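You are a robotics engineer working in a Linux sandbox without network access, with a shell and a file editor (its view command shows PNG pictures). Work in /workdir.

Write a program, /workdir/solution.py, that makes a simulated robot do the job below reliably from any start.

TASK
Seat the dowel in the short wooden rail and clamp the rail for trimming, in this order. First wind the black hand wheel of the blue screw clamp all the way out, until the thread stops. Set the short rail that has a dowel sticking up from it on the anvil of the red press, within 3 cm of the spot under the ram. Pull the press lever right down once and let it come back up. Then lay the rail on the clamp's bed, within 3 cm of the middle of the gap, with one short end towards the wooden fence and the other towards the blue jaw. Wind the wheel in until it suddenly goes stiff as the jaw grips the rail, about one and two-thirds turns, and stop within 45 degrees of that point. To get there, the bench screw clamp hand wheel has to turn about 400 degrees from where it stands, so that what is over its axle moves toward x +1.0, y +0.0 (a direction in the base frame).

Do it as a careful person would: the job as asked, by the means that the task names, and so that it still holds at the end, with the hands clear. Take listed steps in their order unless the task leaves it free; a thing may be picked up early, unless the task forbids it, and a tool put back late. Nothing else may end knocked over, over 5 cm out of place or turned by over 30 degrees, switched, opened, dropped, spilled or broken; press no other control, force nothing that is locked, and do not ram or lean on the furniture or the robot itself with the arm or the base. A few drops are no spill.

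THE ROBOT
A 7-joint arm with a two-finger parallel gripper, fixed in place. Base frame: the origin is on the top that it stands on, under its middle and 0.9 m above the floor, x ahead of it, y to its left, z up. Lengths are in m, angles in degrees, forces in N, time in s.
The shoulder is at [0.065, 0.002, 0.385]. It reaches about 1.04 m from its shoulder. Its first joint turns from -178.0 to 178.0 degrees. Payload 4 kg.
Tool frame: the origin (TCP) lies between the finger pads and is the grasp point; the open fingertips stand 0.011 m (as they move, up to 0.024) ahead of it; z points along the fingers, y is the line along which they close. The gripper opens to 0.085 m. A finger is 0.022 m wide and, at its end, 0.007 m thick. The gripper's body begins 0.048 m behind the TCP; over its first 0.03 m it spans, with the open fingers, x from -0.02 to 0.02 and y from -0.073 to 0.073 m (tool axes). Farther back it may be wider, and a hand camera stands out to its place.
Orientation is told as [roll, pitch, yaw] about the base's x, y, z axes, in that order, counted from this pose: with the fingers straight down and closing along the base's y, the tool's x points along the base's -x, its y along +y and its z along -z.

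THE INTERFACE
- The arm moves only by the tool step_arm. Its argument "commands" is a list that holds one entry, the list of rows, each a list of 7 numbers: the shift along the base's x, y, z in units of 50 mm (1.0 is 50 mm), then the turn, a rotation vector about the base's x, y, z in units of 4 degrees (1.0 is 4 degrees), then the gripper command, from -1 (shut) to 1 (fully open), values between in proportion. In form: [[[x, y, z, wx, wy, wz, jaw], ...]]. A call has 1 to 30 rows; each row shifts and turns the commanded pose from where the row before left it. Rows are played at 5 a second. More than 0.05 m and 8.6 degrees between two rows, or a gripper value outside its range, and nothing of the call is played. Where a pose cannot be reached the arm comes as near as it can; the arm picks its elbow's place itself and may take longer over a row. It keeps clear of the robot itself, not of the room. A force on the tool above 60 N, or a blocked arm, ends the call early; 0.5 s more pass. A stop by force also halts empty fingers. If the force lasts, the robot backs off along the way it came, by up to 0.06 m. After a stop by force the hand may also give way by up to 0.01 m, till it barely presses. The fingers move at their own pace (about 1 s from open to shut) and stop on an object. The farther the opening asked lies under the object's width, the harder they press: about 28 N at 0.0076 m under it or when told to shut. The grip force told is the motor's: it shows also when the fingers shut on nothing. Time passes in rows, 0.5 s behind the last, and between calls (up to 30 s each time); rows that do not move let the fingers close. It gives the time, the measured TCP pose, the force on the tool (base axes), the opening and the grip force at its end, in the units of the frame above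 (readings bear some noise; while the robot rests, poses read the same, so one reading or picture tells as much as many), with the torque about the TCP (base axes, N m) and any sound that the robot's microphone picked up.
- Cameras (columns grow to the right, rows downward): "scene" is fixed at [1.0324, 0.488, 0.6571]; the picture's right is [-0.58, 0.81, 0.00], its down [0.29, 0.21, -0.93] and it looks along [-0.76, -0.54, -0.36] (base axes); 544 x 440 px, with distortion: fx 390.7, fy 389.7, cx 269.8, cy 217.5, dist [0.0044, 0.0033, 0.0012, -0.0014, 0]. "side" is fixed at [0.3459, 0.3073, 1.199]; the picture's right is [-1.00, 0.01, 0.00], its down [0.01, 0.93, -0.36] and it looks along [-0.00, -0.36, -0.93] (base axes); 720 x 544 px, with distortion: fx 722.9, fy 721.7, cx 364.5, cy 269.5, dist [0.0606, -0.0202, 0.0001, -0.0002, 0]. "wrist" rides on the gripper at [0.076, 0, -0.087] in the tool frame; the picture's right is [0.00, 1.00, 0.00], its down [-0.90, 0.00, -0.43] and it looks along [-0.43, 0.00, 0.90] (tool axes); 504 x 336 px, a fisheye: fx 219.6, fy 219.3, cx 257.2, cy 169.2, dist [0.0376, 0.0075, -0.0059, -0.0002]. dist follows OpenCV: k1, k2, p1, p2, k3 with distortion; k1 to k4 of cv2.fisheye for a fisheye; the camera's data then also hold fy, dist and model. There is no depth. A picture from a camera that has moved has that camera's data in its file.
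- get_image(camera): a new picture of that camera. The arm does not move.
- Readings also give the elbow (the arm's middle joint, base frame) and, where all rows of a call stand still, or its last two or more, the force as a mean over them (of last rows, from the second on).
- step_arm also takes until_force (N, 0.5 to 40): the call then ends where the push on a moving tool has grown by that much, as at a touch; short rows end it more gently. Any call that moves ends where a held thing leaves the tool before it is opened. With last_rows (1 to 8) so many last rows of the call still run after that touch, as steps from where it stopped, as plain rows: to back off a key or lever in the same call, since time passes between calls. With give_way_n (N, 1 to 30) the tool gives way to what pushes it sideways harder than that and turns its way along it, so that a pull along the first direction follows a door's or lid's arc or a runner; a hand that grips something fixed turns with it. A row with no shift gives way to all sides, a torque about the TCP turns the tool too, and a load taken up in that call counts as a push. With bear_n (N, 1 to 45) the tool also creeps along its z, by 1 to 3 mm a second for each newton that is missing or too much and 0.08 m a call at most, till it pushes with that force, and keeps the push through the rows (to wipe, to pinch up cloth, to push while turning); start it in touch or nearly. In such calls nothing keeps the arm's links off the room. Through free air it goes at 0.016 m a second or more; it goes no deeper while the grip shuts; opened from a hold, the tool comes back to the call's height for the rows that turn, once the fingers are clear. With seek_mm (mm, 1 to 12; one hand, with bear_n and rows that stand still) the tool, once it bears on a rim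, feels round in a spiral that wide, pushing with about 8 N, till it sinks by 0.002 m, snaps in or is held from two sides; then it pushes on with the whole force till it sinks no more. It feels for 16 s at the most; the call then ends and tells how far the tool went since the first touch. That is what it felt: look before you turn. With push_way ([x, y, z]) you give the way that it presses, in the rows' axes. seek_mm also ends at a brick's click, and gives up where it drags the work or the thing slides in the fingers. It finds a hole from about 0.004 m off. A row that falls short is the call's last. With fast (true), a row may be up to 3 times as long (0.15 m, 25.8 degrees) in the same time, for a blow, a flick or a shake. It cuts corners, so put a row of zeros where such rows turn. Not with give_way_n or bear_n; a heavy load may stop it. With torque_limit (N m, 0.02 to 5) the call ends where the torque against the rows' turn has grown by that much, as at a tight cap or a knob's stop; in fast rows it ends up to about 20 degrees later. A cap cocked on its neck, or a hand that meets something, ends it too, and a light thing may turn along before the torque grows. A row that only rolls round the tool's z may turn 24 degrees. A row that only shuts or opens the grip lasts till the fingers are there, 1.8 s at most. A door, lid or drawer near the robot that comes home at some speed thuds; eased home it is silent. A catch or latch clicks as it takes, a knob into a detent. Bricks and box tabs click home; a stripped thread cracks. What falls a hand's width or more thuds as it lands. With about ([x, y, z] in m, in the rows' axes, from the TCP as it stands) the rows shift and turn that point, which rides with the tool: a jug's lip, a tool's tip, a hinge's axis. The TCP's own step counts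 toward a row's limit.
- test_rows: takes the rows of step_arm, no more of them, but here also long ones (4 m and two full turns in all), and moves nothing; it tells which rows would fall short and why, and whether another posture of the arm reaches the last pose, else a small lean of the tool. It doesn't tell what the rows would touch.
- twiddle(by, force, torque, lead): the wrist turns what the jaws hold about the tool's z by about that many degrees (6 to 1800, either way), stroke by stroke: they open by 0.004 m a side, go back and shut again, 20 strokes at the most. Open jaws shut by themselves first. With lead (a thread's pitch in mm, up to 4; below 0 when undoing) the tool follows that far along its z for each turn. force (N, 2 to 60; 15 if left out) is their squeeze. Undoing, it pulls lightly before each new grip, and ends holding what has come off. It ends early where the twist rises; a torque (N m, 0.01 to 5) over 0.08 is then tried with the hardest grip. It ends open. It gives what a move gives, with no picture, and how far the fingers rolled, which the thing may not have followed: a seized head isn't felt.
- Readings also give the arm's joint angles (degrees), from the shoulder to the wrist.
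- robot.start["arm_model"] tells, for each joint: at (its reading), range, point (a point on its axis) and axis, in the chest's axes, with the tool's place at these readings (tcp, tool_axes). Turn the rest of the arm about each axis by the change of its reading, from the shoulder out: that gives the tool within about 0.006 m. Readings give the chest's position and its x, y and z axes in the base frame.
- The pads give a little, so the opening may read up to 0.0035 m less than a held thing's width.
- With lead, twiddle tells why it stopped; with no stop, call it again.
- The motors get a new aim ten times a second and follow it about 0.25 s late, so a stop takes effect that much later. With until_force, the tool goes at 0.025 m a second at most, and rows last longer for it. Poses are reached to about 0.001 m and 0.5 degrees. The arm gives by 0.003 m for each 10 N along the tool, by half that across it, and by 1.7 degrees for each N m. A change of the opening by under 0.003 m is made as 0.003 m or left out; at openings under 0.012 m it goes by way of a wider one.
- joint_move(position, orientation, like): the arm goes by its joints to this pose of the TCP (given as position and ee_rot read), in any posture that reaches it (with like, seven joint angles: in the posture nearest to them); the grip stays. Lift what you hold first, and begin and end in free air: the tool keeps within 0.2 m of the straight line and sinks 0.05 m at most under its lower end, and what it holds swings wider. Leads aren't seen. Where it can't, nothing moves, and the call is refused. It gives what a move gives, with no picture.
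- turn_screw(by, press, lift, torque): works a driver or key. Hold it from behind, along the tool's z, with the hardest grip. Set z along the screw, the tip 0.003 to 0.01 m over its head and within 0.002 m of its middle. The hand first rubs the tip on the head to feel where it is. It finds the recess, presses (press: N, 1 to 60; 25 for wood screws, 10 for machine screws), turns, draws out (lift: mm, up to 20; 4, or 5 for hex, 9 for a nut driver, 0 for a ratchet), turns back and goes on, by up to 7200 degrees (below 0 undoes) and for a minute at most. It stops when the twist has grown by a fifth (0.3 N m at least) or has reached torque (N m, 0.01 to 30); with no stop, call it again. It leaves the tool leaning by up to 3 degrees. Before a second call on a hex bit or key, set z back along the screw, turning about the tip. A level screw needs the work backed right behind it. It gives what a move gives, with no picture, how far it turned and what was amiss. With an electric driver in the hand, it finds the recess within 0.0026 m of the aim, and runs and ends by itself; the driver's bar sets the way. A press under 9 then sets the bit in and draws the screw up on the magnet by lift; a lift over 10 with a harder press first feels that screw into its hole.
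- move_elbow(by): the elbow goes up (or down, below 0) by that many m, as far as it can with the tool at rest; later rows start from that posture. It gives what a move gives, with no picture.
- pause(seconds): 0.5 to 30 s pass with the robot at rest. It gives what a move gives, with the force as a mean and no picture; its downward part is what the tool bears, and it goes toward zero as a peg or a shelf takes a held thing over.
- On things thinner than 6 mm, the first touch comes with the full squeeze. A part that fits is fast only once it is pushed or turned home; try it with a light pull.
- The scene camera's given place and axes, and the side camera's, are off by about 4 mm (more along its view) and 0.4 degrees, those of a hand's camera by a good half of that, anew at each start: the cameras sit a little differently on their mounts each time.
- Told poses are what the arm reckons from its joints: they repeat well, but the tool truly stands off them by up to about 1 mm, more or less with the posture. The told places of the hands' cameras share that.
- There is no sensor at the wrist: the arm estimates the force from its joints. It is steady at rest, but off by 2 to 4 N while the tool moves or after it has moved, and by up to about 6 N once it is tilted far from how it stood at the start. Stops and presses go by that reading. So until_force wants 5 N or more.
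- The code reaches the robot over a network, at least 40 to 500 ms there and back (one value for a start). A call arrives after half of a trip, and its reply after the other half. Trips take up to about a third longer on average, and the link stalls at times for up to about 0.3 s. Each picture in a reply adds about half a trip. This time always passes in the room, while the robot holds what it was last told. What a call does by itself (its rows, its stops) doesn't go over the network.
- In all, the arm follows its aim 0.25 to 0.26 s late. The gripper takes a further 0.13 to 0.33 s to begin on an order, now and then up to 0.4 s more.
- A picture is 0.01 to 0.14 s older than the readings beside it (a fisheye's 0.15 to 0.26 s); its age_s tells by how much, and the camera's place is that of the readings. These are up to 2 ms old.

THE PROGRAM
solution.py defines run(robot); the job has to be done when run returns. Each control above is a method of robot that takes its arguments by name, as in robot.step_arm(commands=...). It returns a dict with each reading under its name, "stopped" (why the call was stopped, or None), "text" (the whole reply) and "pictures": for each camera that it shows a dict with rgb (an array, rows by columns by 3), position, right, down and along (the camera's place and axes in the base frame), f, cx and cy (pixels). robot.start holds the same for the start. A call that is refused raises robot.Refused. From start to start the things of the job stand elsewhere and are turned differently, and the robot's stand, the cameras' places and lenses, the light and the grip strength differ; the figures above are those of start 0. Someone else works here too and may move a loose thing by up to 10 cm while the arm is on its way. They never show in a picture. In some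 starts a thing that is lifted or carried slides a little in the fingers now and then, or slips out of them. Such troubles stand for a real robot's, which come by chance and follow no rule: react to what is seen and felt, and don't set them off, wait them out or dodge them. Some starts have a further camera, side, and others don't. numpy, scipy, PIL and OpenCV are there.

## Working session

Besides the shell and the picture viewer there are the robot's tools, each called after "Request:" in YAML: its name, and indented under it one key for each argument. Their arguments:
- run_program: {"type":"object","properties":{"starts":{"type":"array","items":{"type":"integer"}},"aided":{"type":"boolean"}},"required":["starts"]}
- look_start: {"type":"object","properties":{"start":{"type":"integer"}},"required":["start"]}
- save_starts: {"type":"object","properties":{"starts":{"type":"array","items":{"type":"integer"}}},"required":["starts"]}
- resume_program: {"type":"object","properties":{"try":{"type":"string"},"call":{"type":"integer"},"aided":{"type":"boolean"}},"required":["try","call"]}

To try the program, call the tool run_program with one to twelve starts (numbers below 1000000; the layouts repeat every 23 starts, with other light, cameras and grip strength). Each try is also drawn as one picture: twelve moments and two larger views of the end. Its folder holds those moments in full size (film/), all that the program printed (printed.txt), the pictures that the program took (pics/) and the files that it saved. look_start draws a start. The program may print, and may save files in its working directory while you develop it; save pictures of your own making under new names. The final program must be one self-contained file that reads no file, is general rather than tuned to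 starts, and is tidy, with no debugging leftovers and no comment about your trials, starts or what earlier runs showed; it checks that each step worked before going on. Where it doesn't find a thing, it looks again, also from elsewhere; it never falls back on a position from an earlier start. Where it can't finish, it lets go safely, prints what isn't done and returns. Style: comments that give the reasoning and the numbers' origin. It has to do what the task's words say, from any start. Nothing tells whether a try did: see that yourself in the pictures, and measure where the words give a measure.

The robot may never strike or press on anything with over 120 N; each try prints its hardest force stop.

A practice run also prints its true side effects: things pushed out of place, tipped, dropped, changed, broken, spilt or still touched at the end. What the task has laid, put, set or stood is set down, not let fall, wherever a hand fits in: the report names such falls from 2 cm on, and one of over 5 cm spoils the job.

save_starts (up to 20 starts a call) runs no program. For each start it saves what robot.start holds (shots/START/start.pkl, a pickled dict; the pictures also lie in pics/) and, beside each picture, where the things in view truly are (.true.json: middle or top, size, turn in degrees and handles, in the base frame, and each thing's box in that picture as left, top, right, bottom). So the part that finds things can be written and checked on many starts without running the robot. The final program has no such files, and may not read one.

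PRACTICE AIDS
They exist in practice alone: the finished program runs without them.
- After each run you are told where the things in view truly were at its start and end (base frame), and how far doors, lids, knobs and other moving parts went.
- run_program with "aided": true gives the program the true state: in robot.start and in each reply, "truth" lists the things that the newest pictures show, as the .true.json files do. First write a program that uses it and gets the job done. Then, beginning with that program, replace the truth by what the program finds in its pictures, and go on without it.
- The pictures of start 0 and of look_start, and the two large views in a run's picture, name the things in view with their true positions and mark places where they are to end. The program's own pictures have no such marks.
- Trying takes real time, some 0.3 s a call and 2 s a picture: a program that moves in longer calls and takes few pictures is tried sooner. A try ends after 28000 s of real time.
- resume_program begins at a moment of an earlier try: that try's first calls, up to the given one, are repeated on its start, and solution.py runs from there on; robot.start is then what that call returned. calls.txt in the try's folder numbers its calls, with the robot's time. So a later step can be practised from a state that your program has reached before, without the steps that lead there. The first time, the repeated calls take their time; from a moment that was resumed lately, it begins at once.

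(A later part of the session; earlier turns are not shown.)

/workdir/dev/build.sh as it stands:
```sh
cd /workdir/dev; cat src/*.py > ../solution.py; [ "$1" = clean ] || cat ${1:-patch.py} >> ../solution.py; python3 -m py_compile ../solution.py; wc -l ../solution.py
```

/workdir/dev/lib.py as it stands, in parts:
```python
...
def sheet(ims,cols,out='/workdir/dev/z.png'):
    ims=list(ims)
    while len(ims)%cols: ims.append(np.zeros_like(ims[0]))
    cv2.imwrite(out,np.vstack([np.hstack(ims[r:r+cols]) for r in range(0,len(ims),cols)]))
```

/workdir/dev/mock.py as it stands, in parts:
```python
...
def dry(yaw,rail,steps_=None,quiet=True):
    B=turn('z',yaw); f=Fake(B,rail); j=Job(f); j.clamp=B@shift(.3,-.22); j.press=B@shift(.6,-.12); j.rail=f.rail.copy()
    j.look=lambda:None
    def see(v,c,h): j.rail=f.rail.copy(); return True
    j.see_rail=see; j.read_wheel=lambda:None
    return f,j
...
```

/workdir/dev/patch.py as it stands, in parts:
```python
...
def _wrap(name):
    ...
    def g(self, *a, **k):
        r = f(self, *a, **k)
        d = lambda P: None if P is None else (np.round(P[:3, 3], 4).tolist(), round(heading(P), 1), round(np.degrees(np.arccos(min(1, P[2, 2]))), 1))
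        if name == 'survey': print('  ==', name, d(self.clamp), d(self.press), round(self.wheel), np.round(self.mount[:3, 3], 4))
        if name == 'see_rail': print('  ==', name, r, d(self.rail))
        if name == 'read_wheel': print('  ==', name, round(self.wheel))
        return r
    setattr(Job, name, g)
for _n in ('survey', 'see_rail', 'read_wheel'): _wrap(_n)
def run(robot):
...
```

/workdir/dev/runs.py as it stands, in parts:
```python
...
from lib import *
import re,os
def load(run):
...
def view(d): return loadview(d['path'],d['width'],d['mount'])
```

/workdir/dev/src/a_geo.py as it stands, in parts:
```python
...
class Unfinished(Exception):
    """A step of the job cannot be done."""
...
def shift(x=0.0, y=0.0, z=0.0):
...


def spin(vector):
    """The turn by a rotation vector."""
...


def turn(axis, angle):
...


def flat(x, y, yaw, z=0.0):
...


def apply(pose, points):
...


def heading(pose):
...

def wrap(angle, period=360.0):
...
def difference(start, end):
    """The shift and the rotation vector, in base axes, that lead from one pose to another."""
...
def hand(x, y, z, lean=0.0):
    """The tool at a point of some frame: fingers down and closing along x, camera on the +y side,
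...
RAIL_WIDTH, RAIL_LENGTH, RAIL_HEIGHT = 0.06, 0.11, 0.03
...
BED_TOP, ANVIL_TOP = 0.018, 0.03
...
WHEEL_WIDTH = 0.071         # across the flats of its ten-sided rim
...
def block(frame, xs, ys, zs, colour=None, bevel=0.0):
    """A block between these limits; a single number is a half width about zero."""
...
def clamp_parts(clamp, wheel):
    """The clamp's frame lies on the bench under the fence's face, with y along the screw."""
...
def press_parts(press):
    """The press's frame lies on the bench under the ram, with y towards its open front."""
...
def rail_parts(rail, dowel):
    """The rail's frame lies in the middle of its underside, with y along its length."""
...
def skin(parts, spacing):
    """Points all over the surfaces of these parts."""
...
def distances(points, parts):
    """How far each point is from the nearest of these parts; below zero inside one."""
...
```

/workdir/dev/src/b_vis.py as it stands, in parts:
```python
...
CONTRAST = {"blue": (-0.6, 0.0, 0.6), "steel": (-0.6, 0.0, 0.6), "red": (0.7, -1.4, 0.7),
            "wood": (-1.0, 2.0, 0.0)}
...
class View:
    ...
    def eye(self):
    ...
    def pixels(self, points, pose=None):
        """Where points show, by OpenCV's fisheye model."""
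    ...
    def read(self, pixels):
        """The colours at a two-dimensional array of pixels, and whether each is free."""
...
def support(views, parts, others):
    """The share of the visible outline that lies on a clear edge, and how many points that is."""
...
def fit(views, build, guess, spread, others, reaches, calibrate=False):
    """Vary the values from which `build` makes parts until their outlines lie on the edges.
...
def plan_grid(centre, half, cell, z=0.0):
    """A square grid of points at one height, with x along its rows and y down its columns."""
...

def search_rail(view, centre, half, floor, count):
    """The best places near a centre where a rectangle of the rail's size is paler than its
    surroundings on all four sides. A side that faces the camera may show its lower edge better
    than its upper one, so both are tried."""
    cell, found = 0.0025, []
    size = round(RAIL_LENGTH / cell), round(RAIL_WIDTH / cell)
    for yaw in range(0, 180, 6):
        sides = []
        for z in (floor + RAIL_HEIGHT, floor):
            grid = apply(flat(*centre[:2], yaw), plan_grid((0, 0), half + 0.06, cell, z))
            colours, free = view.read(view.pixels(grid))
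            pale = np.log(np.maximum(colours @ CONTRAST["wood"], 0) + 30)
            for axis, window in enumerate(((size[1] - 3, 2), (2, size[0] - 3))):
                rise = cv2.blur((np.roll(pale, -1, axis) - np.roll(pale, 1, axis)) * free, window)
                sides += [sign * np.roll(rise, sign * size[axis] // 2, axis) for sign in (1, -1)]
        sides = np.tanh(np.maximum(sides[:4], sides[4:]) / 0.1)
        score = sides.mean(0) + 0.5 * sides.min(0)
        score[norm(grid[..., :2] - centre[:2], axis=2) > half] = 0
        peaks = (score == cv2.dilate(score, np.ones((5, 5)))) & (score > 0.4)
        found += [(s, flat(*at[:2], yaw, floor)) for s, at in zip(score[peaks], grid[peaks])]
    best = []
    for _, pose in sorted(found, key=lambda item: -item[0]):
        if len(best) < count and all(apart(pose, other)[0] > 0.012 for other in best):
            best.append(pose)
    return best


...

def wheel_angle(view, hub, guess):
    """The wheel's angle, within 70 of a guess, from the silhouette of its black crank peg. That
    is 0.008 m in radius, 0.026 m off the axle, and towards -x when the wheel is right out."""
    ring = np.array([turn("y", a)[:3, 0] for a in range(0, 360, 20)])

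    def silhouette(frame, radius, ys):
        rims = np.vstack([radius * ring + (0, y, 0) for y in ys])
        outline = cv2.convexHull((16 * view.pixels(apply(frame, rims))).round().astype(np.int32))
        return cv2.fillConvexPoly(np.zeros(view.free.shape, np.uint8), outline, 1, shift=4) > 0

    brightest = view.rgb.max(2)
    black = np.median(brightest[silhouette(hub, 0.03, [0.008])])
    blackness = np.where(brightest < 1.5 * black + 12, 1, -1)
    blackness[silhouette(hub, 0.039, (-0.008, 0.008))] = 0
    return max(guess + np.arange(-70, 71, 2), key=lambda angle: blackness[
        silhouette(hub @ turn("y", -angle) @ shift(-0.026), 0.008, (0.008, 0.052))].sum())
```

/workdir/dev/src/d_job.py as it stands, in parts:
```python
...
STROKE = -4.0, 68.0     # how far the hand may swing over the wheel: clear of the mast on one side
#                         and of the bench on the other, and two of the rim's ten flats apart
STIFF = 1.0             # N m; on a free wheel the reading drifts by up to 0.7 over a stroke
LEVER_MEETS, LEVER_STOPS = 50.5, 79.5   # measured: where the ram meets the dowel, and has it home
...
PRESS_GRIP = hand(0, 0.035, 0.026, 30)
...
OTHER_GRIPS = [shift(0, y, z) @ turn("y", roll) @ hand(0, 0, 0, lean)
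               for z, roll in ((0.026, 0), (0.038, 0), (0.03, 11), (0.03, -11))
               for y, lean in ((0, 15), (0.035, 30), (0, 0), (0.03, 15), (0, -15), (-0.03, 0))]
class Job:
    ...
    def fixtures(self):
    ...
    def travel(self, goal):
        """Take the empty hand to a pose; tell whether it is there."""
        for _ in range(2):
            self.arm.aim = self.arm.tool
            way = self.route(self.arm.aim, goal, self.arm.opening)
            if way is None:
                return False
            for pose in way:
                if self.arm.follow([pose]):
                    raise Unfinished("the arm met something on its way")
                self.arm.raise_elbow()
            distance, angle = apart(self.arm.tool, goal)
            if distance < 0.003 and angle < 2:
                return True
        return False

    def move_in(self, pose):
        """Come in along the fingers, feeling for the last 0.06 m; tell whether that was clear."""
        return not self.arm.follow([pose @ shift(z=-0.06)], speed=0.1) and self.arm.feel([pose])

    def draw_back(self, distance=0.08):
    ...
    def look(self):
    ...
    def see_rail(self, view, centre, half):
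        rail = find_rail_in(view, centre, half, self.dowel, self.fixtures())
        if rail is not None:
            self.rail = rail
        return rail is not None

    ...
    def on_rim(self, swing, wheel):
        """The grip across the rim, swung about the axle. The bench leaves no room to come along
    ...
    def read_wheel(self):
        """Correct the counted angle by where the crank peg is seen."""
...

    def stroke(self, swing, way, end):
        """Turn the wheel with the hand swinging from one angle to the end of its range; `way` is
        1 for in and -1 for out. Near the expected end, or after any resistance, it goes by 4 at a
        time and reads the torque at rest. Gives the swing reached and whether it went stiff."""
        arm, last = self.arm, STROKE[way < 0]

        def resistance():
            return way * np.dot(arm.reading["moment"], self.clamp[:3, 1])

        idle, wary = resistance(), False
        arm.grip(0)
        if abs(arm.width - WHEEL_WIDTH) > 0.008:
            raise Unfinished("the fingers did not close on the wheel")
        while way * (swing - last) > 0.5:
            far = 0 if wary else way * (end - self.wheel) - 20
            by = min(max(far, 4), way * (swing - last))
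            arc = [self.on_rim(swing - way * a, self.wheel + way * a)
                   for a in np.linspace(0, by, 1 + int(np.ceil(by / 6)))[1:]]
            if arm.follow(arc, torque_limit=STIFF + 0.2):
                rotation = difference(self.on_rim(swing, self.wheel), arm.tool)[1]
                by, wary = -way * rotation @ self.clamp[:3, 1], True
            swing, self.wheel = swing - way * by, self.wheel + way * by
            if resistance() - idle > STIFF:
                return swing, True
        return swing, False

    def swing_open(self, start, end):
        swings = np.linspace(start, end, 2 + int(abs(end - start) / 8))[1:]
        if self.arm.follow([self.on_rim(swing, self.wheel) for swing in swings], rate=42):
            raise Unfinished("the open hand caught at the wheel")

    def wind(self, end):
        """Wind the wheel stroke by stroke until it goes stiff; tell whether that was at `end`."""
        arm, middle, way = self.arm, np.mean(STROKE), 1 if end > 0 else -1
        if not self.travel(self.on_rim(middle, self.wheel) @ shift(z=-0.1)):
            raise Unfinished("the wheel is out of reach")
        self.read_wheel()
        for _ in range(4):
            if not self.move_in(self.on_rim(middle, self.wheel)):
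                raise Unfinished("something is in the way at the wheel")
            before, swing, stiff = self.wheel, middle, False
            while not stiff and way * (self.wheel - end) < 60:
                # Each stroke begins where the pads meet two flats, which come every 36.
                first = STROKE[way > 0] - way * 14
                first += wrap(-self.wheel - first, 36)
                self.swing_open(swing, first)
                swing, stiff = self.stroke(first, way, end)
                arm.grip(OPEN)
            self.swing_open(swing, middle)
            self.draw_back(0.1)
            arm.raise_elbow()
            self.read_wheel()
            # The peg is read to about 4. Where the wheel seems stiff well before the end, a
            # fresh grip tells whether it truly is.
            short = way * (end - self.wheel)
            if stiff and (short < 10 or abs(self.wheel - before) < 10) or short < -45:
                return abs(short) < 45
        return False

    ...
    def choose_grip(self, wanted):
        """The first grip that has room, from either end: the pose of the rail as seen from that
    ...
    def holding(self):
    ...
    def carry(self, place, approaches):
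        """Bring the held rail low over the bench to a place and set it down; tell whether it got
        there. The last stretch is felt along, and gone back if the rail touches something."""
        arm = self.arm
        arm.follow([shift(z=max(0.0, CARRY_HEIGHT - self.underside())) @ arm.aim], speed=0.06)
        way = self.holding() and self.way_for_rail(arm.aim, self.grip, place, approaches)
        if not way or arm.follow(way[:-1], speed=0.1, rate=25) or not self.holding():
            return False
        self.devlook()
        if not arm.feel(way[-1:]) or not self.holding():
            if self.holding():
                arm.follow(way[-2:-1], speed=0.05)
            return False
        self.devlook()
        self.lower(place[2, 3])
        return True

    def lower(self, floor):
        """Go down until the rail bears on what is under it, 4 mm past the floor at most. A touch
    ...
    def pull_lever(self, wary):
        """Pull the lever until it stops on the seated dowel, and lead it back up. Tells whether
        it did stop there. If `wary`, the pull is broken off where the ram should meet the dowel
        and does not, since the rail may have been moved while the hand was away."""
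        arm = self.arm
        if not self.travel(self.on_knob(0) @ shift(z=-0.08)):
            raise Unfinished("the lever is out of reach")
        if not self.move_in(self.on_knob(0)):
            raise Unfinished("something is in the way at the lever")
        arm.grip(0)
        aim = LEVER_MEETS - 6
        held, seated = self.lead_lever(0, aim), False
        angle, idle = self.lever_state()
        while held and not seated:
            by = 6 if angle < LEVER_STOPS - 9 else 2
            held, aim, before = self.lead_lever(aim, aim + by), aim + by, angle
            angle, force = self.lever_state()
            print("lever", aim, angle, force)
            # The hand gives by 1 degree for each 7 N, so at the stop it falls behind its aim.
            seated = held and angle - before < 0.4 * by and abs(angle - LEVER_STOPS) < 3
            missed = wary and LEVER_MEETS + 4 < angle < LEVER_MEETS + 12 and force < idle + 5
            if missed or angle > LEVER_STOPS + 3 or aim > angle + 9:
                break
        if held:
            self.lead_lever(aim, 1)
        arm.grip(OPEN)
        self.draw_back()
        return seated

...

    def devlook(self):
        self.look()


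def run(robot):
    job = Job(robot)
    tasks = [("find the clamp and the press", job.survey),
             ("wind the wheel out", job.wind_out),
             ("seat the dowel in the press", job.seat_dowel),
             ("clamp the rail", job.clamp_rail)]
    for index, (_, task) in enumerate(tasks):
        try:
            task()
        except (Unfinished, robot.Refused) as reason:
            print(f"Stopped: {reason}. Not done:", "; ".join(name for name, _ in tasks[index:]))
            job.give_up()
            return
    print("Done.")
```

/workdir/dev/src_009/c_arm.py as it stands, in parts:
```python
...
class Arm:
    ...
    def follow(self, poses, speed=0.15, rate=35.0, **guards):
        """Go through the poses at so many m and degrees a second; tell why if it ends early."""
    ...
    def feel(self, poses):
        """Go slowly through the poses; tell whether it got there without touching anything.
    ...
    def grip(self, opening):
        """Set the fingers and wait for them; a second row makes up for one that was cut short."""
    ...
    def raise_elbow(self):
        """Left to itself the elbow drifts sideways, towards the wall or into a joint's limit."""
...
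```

View /workdir/dev/z.png

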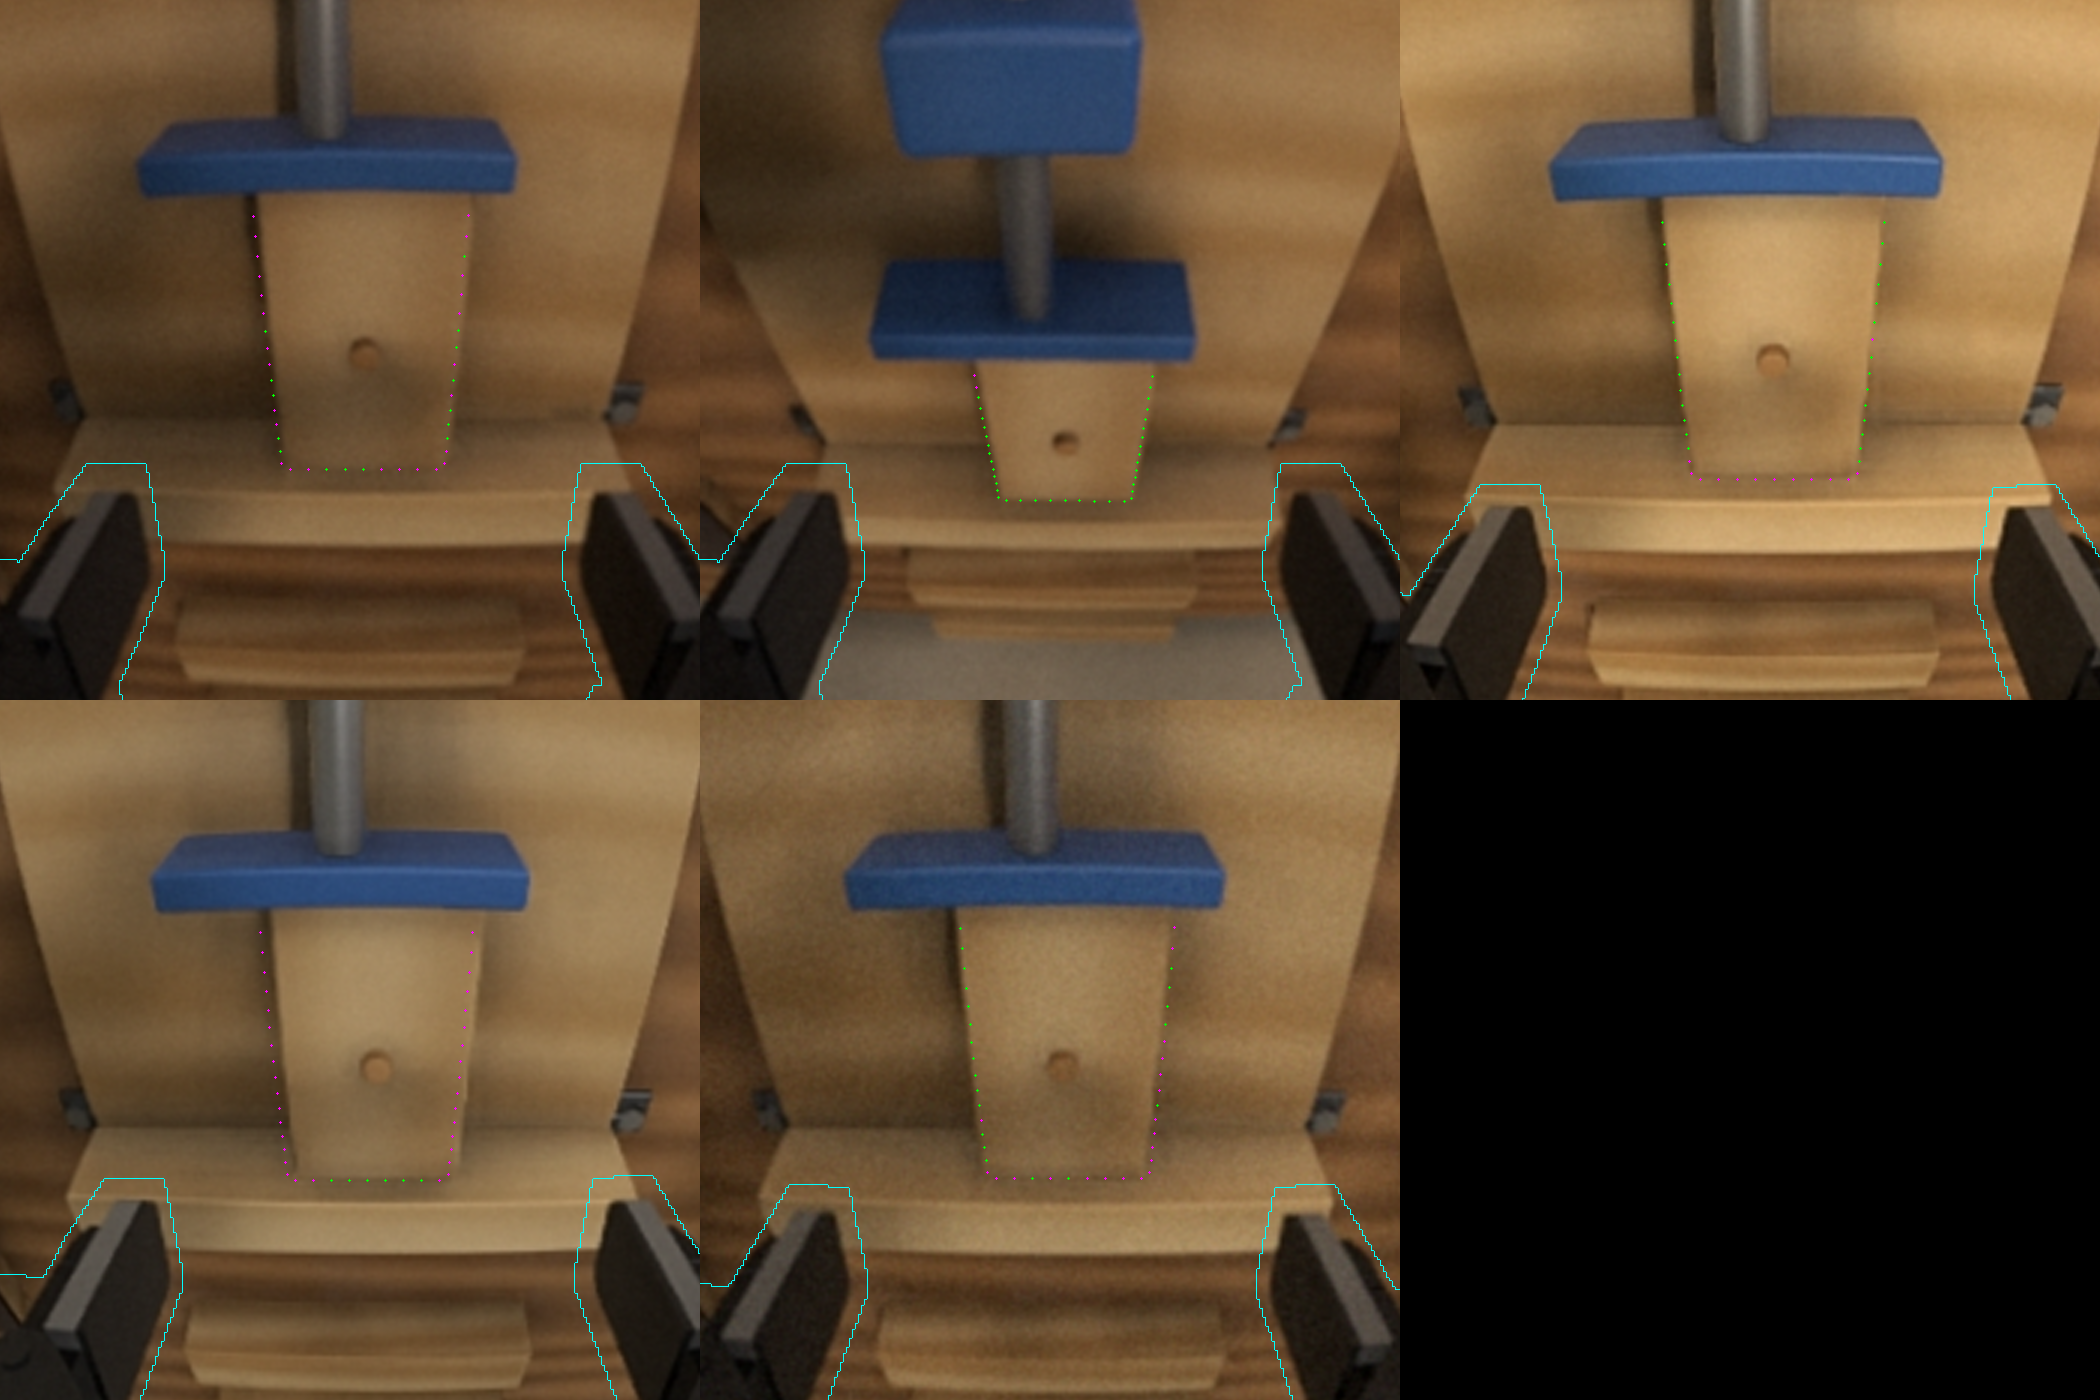

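```bash
cd /workdir/dev && python3 - <<'E'
p='src/b_vis.py'; s=open(p).read()
a=s.index("def search_rail(view"); b=s.index("def wheel_angle(")
s=s[:a]+'''def search_rail(view, centre, half, floor, fixtures):
    """The four best places near a centre where a rectangle of the rail's size is paler than its
    surroundings on all four sides. A side that faces the camera may show its lower edge better
    than its upper one, so both are tried."""
    cell, found = 0.0025, []
    size = round(RAIL_LENGTH / cell), round(RAIL_WIDTH / cell)
    for yaw in range(0, 180, 6):
        sides = []
        for z in (floor + RAIL_HEIGHT, floor):
            grid = apply(flat(*centre[:2], yaw), plan_grid((0, 0), half + 0.06, cell, z))
            colours, free = view.read(view.pixels(grid))
            pale = np.log(np.maximum(colours @ CONTRAST["wood"], 0) + 30)
            for axis, window in enumerate(((size[1] - 3, 2), (2, size[0] - 3))):
                rise = cv2.blur((np.roll(pale, -1, axis) - np.roll(pale, 1, axis)) * free, window)
                sides += [sign * np.roll(rise, sign * size[axis] // 2, axis) for sign in (1, -1)]
        sides = np.tanh(np.maximum(sides[:4], sides[4:]) / 0.1)
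        score = sides.mean(0) + 0.5 * sides.min(0)
        score[norm(grid[..., :2] - centre[:2], axis=2) > half] = 0
        peaks = (score == cv2.dilate(score, np.ones((5, 5)))) & (score > 0.4)
        found += [(s, flat(*at[:2], yaw, floor)) for s, at in zip(score[peaks], grid[peaks])]
    top = skin([block(shift(z=RAIL_HEIGHT), RAIL_WIDTH / 2, RAIL_LENGTH / 2, 0)], 0.01)
    best = []
    for _, pose in sorted(found, key=lambda item: -item[0]):
        if len(best) < 4 and all(norm((pose - other)[:3, 3]) > 0.012 for other in best):
            rests = floor == 0 or distances(pose[None, :3, 3], fixtures)[0] < 0.01
            if rests and distances(apply(pose, top), fixtures).min() > -0.004:
                best.append(pose)
    return best


def find_rail_in(view, centre, half, last, dowel, fixtures):
    """The rail's pose near a centre or where it was last, or None."""
    def free_pose(values):
        return flat(*values[:4]) @ spin((*values[4:], 0))

    def refined(rough, spread):
        guess = [*rough[:2, 3], heading(rough), rough[2, 3], 0, 0]
        pose = free_pose(fit([view], lambda v: rail_parts(free_pose(v), dowel), guess, spread,
                             fixtures, (6, 4, 2, 2)))
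        body = skin(rail_parts(pose, dowel)[:1], 0.02)
        if min(distances(body, fixtures).min(), body[:, 2].min()) < -0.006:
            return 0.0, pose
        share, points = support([view], rail_parts(pose, dowel), fixtures)
        return share * min(1, points / 45), pose  # the top's outline alone has about 52 points

    floors = (0.0, BED_TOP, ANVIL_TOP)
    rough = [pose for floor in floors for pose in search_rail(view, centre, half, floor, fixtures)]
    if last is not None:
        rough += [flat(*last[:2, 3], heading(last), floor) for floor in floors
                  if abs(floor - last[2, 3]) < 0.005]
    # It nearly always lies level. If no level pose fits, it may rest askew on an edge.
    for spread in ((0.01, 0.01, 5, 1e-6, 1e-3, 1e-3), (0.01, 0.01, 5, 0.01, 10, 10)):
        quality, pose = max((refined(p, spread) for p in rough), key=lambda r: r[0],
                            default=(0, None))
        if quality > 0.6:
            return pose
    return None


def sag_in(view, rail, dowel, fixtures):
    """How much lower than a level pose the held rail hangs, at its lowest corner. It can slide
    down between the pads, by their length at most, and tip about the line between them."""
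    def build(values):
        return rail_parts(rail @ shift(*values[:3]) @ spin(values[3:]), dowel)

    fits = [build(fit([view], build, (0, 0, -slide, 0, 0, 0), (0.001, 0.003, 0.006, 5, 0.5, 0.5),
                      fixtures, (16, 10, 6, 4, 3))) for slide in (0, 0.008, 0.016, 0.024)]
    shares = [support([view], parts, fixtures)[0] for parts in fits]
    best = fits[np.argmax(shares) if max(shares) > shares[0] + 0.15 else 0]
    return rail[2, 3] - skin(best[:1], RAIL_LENGTH)[:, 2].min()


'''+s[b:]
open(p,'w').write(s)

p='src/d_job.py'; s=open(p).read()
s=s.replace("find_rail_in(view, centre, half, self.dowel, self.fixtures())","find_rail_in(view, centre, half, self.rail, self.dowel, self.fixtures())")
s=s.replace("STIFF = 1.0             # N m; on a free wheel the reading drifts by up to 0.7 over a stroke","STIFF = 1.2             # N m; on a free wheel the reading strays by up to 0.8 from its median")
a=s.index("    def stroke(self"); b=s.index("    def swing_open(self")
s=s[:a]+'''    def stroke(self, swing, way, end, torques):
        """Turn the wheel with the hand swinging from one angle to the end of its range; `way` is
        1 for in and -1 for out. Near the expected end, or after any resistance, it goes by 4 at a
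        time and reads the torque at rest. That is compared with the free wheel's `torques`, which
        it adds to. Gives the swing reached and whether the wheel went stiff."""
        arm, last, axle, wary = self.arm, STROKE[way < 0], self.clamp[:3, 1], False
        arm.grip(0)
        if abs(arm.width - WHEEL_WIDTH) > 0.008:
            raise Unfinished("the fingers did not close on the wheel")
        while way * (swing - last) > 0.5:
            torques.append(way * axle @ arm.reading["moment"])
            far = 0 if wary else way * (end - self.wheel) - 20
            by = min(max(far, 4), way * (swing - last))
            arc = [self.on_rim(swing - way * a, self.wheel + way * a)
                   for a in np.linspace(0, by, 1 + int(np.ceil(by / 6)))[1:]]
            if arm.follow(arc, torque_limit=STIFF):
                rotation = difference(self.on_rim(swing, self.wheel), arm.tool)[1]
                by, wary = -way * axle @ rotation, True
            swing, self.wheel = swing - way * by, self.wheel + way * by
            if way * axle @ arm.reading["moment"] > np.median(torques) + STIFF:
                return swing, True
        return swing, False

'''+s[b:]
s=s.replace('''        self.read_wheel()
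        for _ in range(4):
            if not self.move_in(self.on_rim(middle''','''        self.read_wheel()
        torques = []
        for _ in range(4):
            if not self.move_in(self.on_rim(middle''')
s=s.replace("self.stroke(first, way, end)","self.stroke(first, way, end, torques)")
s=s.replace('''            arm.raise_elbow()
            self.read_wheel()
            # The peg is read to about 4. Where the wheel seems stiff well before the end, a
            # fresh grip tells whether it truly is.
            short = way * (end - self.wheel)
            if stiff and (short < 10 or abs(self.wheel - before) < 10) or short < -45:
                return abs(short) < 45
''','''            arm.raise_elbow()
            counted = self.wheel
            self.read_wheel()
            # A weak grip slips round a stiff wheel, which then falls behind the count. The peg is
            # read to about 4; a wheel that seems stiff well before the end is tried once more.
            stiff = stiff or way * (counted - self.wheel) > 30
            short = way * (end - self.wheel)
            if stiff and (short < 10 or abs(self.wheel - before) < 10) or short < -45:
                return abs(short) < 45
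''')
s=s.replace('''        self.devlook()
        if not arm.feel(way[-1:]) or not self.holding():
            if self.holding():
                arm.follow(way[-2:-1], speed=0.05)
            return False
        self.devlook()
        self.lower(place[2, 3])
        return True
''','''        if place[2, 3] > 0:
            # A rail that has slid by over 6 mm may not clear the fixture's edge.
            if sag_in(self.look(), arm.aim @ inv(self.grip), self.dowel, self.fixtures()) > 0.006:
                return False
            if not arm.feel(way[-1:]) or not self.holding():
                if self.holding():
                    arm.follow(way[-2:-1], speed=0.05)
                return False
        self.lower(place[2, 3])
        return True
''')
s=s.replace('''    def devlook(self):
        self.look()

''','')
s=s.replace('''            print("lever", aim, angle, force)\n''','')
open(p,'w').write(s)

s=open('patch.py').read()
s=s.replace("np.round(self.mount[:3, 3], 4))","np.r_[np.round(self.mount[:3, 3], 4), np.round(difference(np.eye(4), self.mount)[1], 2)])")
s=s.replace("        if name == 'read_wheel'","        if name == 'lever_state': print('  ==', name, np.round(r, 1))\n        if name == 'read_wheel'").replace("'read_wheel'): _wrap","'read_wheel', 'lever_state'): _wrap")
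s=s.replace("def run(robot):","_sag = sag_in\ndef sag_in(*a):\n    r = _sag(*a); print('  == sag', round(r, 4)); return r\nnp.set_printoptions(suppress=True, linewidth=200)\ndef run(robot):")
open('patch.py','w').write(s)
E
cat > t8.py <<'E'
from runs import *
import sys,time
for run in sys.argv[1:]:
  last=None
  for d in load(run):
    if 'see_rail' not in d['next'] or 'arted dowel' not in d['truth']: continue
    v=view(d); fx=clamp_parts(d['clamp'],d['truth'].get(' hand wheel',0))+press_parts(d['press'])
    t=time.time(); r=find_rail_in(v,apply(v.tool,(0,0,.12)),.25,None,.022-d['truth'].get('beech dowel',0),fx)
    c,y=d['truth']['arted dowel']
    print(run,d['n'],None if r is None else (np.round(1000*(apply(r,(0,0,.015))-c),1),round(wrap(heading(r)+90-y,180),1)),round(time.time()-t,1))
E
python3 t8.py 010_start4 010_start8 010_start9 010_start10 | awk '{printf "%s | ", substr($0,10)} NR%3==0{print ""}'
```

```text
4 #21 (array([-142.9, -369.7,   -0. ]), np.float64(-0.2)) 1.8 | 4 #67 (array([ 1.6, -0.7, -0. ]), np.float64(-0.1)) 2.0 | 4 #70 (array([ 1.4, -0.5, -0. ]), np.float64(-0.0)) 2.3 | 
4 #80 (array([ 1.5, -0.7, -0. ]), np.float64(-0.5)) 2.0 | 4 #84 (array([ 2.4, -0.8, -0. ]), np.float64(-0.5)) 1.9 | 4 #102 (array([ 1.4, -0.7,  0. ]), np.float64(0.5)) 1.7 | 
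4 #128 (array([ 1.5, -0.7,  0. ]), np.float64(0.5)) 1.8 | 4 #131 (array([ 1.2, -0.5,  0. ]), np.float64(0.5)) 1.8 | 4 #150 (array([ 0.4,  0.5, -0. ]), np.float64(-0.1)) 2.2 | 
4 #153 (array([ 0.7,  0.2, -0. ]), np.float64(0.0)) 2.1 | 4 #168 (array([ 2.3, -1.7, -2. ]), np.float64(-0.5)) 2.3 | 4 #171 (array([ 1.6,  0.5, -2. ]), np.float64(0.2)) 1.8 | 
4 #189 (array([ 0.7,  0.3, -0. ]), np.float64(0.1)) 2.4 | 4 #192 (array([ 0.9,  0.2, -0. ]), np.float64(0.2)) 2.3 | 4 #211 (array([ 1. ,  0.3, -0. ]), np.float64(0.1)) 1.8 | 
4 #269 None 1.8 | 4 #272 None 1.9 | 8 #18 (array([ 0. ,  1.9, -0. ]), np.float64(0.2)) 1.8 | 
8 #62 (array([-0.3,  2.3, -0. ]), np.float64(0.1)) 2.1 | 8 #65 (array([-0.3,  1.4, -0. ]), np.float64(0.0)) 2.2 | 8 #84 (array([-0.4,  1.7, -0. ]), np.float64(-0.1)) 2.1 | 
8 #87 (array([-0.4,  2.4, -0. ]), np.float64(-0.0)) 2.1 | 8 #105 (array([-0.4,  2.4, -0. ]), np.float64(0.6)) 1.7 | 8 #130 (array([-0.3,  2.5, -0. ]), np.float64(0.6)) 1.7 | 
8 #133 (array([-0.4,  2.5, -0. ]), np.float64(0.4)) 1.7 | 8 #151 (array([-0.6,  1.9, -0. ]), np.float64(0.3)) 2.1 | 8 #154 (array([-0.7,  1.9, -0. ]), np.float64(0.2)) 2.1 | 
8 #165 (array([-0.7,  1.9, -0. ]), np.float64(0.2)) 2.2 | 8 #168 (array([-0.9,  1.5, -0. ]), np.float64(0.1)) 2.1 | 8 #187 (array([-0.1,  1. , -0. ]), np.float64(-0.0)) 1.7 | 
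8 #243 None 1.9 | 9 #23 None 2.1 | 9 #70 (array([ 3.5, -0.5, -0. ]), np.float64(0.1)) 1.7 | 
9 #74 (array([ 3.7, -0.3, -0. ]), np.float64(0.1)) 2.3 | 9 #92 (array([ 4.4, -0.6, -0. ]), np.float64(0.2)) 1.6 | 9 #116 (array([ 4.3, -0.5, -0. ]), np.float64(0.2)) 1.6 | 
9 #119 (array([ 4.3, -0.6, -0. ]), np.float64(0.1)) 1.6 | 9 #138 (array([ 4.5, -0.6, -0. ]), np.float64(-0.0)) 2.1 | 9 #141 (array([ 4.4, -0.9, -0. ]), np.float64(0.7)) 2.1 | 
9 #160 (array([ 3.1, -1.7, -0. ]), np.float64(0.6)) 1.6 | 9 #219 (array([ 4.5, -0.2, -0. ]), np.float64(0.3)) 1.7 | 10 #18 (array([-302.4, -286.1,   34.1]), np.float64(87.9)) 1.8 | 
10 #62 (array([-0.6, -1.1, -0. ]), np.float64(-0.3)) 1.5 | 10 #65 (array([-0.3, -1.8, -0. ]), np.float64(-0.2)) 1.5 | 10 #84 (array([-0.7, -1.6, -0. ]), np.float64(-0.1)) 1.9 | 
10 #87 (array([-0.1, -2.1, -0. ]), np.float64(-0.0)) 2.0 | 10 #99 (array([-0.2, -1.1, -0. ]), np.float64(-0.5)) 1.9 | 10 #102 (array([-0.2, -2.2, -0. ]), np.float64(-0.5)) 1.8 | 
10 #120 (array([ 0.2, -2. , -0. ]), np.float64(-0.7)) 1.5 | 10 #146 (array([ 0.3, -2.3,  0. ]), np.float64(-0.7)) 1.6 | 10 #149 (array([ 0.2, -2.1, -0. ]), np.float64(-0.6)) 1.5 | 
10 #161 (array([-1.2, -0.8, -0. ]), np.float64(-0.5)) 1.6 | 10 #164 (array([-0.2, -1.7, -0. ]), np.float64(-0.3)) 1.9 | 10 #174 (array([-0. , -0.3, -0. ]), np.float64(-0.8)) 2.2 | 
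10 #177 (array([-0.4, -1.3, -0. ]), np.float64(-0.5)) 2.4 | 10 #196 (array([-0. , -0.7, -0. ]), np.float64(0.2)) 1.9 | 10 #255 None 1.9 | 
```

```bash
cd /workdir/dev && cat > t9.py <<'E'
from mock import *
import sys
yaw=float(sys.argv[1]); ryaw=float(sys.argv[2]) if len(sys.argv)>2 else 0
xs=np.arange(.30,.875,.02); ys=np.arange(.10,-.25,-.03)
print('      '+' '.join(f'{int(round(x*100))%100:02d}' for x in xs))
for y in ys:
    row=[]
    for x in xs:
        f,j=dry(yaw,flat(x,y,ryaw)); j.wheel=0; j.arm.aim=j.clamp@hand(.15,.22,.24,15)
        if distances(skin(rail_parts(j.rail,.022),.005),j.fixtures()).min()<0.001: row.append(' .'); continue
        try: r,g,o=j.choose_grip(PRESS_GRIP); row.append(' P' if g is PRESS_GRIP else '%2d'%[i for i,k in enumerate(OTHER_GRIPS) if k is g][0])
        except Unfinished: row.append(' X')
    print(f'{y:+.2f}',' '.join(row),flush=True)
E
timeout 560 python3 t9.py 45
```

```text
      30 32 34 36 38 40 42 44 46 48 50 52 54 56 58 60 62 64 66 68 70 72 74 76 78 80 82 84 86
+0.10  .  .  .  .  2  2  P  P  P  P  P  P  P  P  P  P  P  P  P  0  0  0  2  4 18 20  X  X  X
+0.07  .  9  X  6  0  0  P  P  P  P  P  P  P  P  P  P  P  P  P  P  0  0  2  2 18 18 20  X  X
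+0.04  .  .  .  .  .  .  .  .  .  P  P  P  P  P  P  P  P  P  P  P  0  0  0  2 18 18 20  X  X
+0.01  .  .  .  .  .  .  .  .  .  P  P  P  P  P  P  P  P  P  P  P  P  0  0  2 18 18 20  X  X
-0.02  .  .  .  .  .  .  .  .  .  .  .  .  .  .  .  .  .  .  .  .  .  .  0  2 18 18 20  X  X
-0.05  .  .  .  .  .  .  .  .  .  .  .  .  .  .  .  .  .  .  .  .  .  .  0  2 18 18 20  X  X
-0.08  .  .  .  .  .  .  .  .  .  .  .  .  .  .  .  .  .  .  .  .  .  .  2  2 18 18 20  X  X
-0.11  .  .  .  .  .  .  .  .  0  .  .  .  .  .  .  .  .  .  .  .  .  .  0  8 18 18  X  X  X
-0.14  .  .  .  .  .  .  .  .  P  .  .  .  .  .  .  .  .  .  .  .  .  .  0 18 18 18  X  X  X
-0.17  .  .  .  .  .  .  .  .  .  P  .  .  .  .  .  .  .  .  .  .  .  P  3 19 18 21  X  X  X
-0.20  .  .  .  .  .  .  .  .  .  .  .  .  .  .  .  .  .  .  .  .  .  .  6 19 21 21  X  X  X
-0.23  .  .  .  .  .  .  .  .  .  .  .  .  .  .  .  .  .  .  .  .  .  .  9 19  X  X  X  X  X
```

```bash
cd /workdir/dev && cat > t10.py <<'E'
from runs import *
import sys,time
def silhouette(view, frame, radius, heights):
    ring = np.array([turn("z", a)[:3, 0] for a in range(0, 360, 20)])
    rims = np.vstack([radius * ring + (0, 0, z) for z in heights])
    outline = cv2.convexHull((16 * view.pixels(apply(frame, rims))).round().astype(np.int32))
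    return cv2.fillConvexPoly(np.zeros(view.free.shape, np.uint8), outline, 1, shift=4) > 0
def ev(v,r,dw):
    top=r@shift(z=RAIL_HEIGHT); level=v.rgb@CONTRAST['wood']
    ins=silhouette(v,top,.004,(0,dw)); ring=silhouette(v,top,.014,(0,))&~silhouette(v,top,.007,(0,dw))
    up=silhouette(v,top,.003,(.016,.019))
    return round(level[ins].mean()/np.median(level[ring]),2), round(np.percentile(level[ins],30)/np.median(level[ring]),2)
ims=[];rng=np.random.default_rng(0);F=[]
for run in sys.argv[1:]:
  out=[]
  for d in load(run):
    if 'see_rail True' not in d['next'] or 'arted dowel' not in d['truth']: continue
    m=re.search(r'True (\(.*\))',d['next']); p=eval(m.group(1)); r=flat(*p[0][:2],p[1],p[0][2])
    v=view(d); dw=.022-d['truth'].get('beech dowel',0)
    out.append(f"{'T' if dw>.01 else 's'}{ev(v,r,dw)[0]:.2f}/{ev(v,r,dw)[1]:.2f}")
    for k in range(6):
        q=r@flat(*rng.uniform(-.15,.15,2),0)
        try: F.append(ev(v,q,dw))
        except: pass
    u=v.pixels(apply(r,(0,0,.035))).astype(int); ims.append(cv2.resize(v.raw[u[1]-25:u[1]+25,u[0]-25:u[0]+25,::-1],(120,120),interpolation=cv2.INTER_CUBIC))
  print(run,' '.join(out))
F=np.array(F); print(np.nanpercentile(F,[1,5,10,25,50],axis=0))
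sheet(ims,15)
E
python3 t10.py 010_start4 010_start8 010_start9 010_start10 009_start0 009_start2 2>/dev/null
```

```text
010_start4 T0.39/0.21 T0.60/0.57 T0.63/0.56 T0.62/0.57 T0.52/0.42 T0.50/0.42 s0.58/0.53 s0.58/0.53 s0.61/0.59 s0.58/0.54 s0.67/0.61 s0.58/0.55 s0.60/0.56 s0.58/0.50 s0.58/0.56 s0.60/0.51
010_start8 T0.48/0.34 T0.51/0.45 T0.62/0.47 T0.49/0.44 T0.50/0.37 T0.40/0.37 s0.57/0.52 s0.54/0.50 s0.65/0.65 s0.59/0.52 s0.65/0.63 s0.57/0.52 s0.62/0.60 s0.60/0.57
010_start9 T0.49/0.36 T0.69/0.64 T0.59/0.51 T0.55/0.48 s0.62/0.56 s0.60/0.55 s0.65/0.63 s0.68/0.65 s0.65/0.64 s0.66/0.65
010_start10 T0.55/0.46 T0.61/0.56 T0.65/0.60 T0.54/0.51 T0.57/0.47 T0.54/0.43 T0.56/0.44 T0.53/0.47 s0.62/0.56 s0.63/0.56 s0.62/0.58 s0.66/0.59 s0.67/0.64 s0.66/0.60 s0.62/0.58 s0.83/0.73
009_start0 T1.02/1.00 T0.50/0.44 T0.44/0.40 T0.46/0.40 T0.48/0.37 T0.45/0.39 s0.58/0.48 s0.55/0.48 s0.59/0.50 s0.60/0.50 s0.60/0.57 s0.54/0.50 s0.61/0.62
009_start2 T0.24/0.21 T0.55/0.50 T0.52/0.49 T0.52/0.49 T0.54/0.42 T0.51/0.44 s0.58/0.53 s0.59/0.53 s0.64/0.63 s0.65/0.62 s0.59/0.58
[[-2.6216 -1.4296]
 [ 0.032  -0.306 ]
 [ 0.534   0.51  ]
 [ 0.83    0.77  ]
 [ 0.97    0.93  ]]
```

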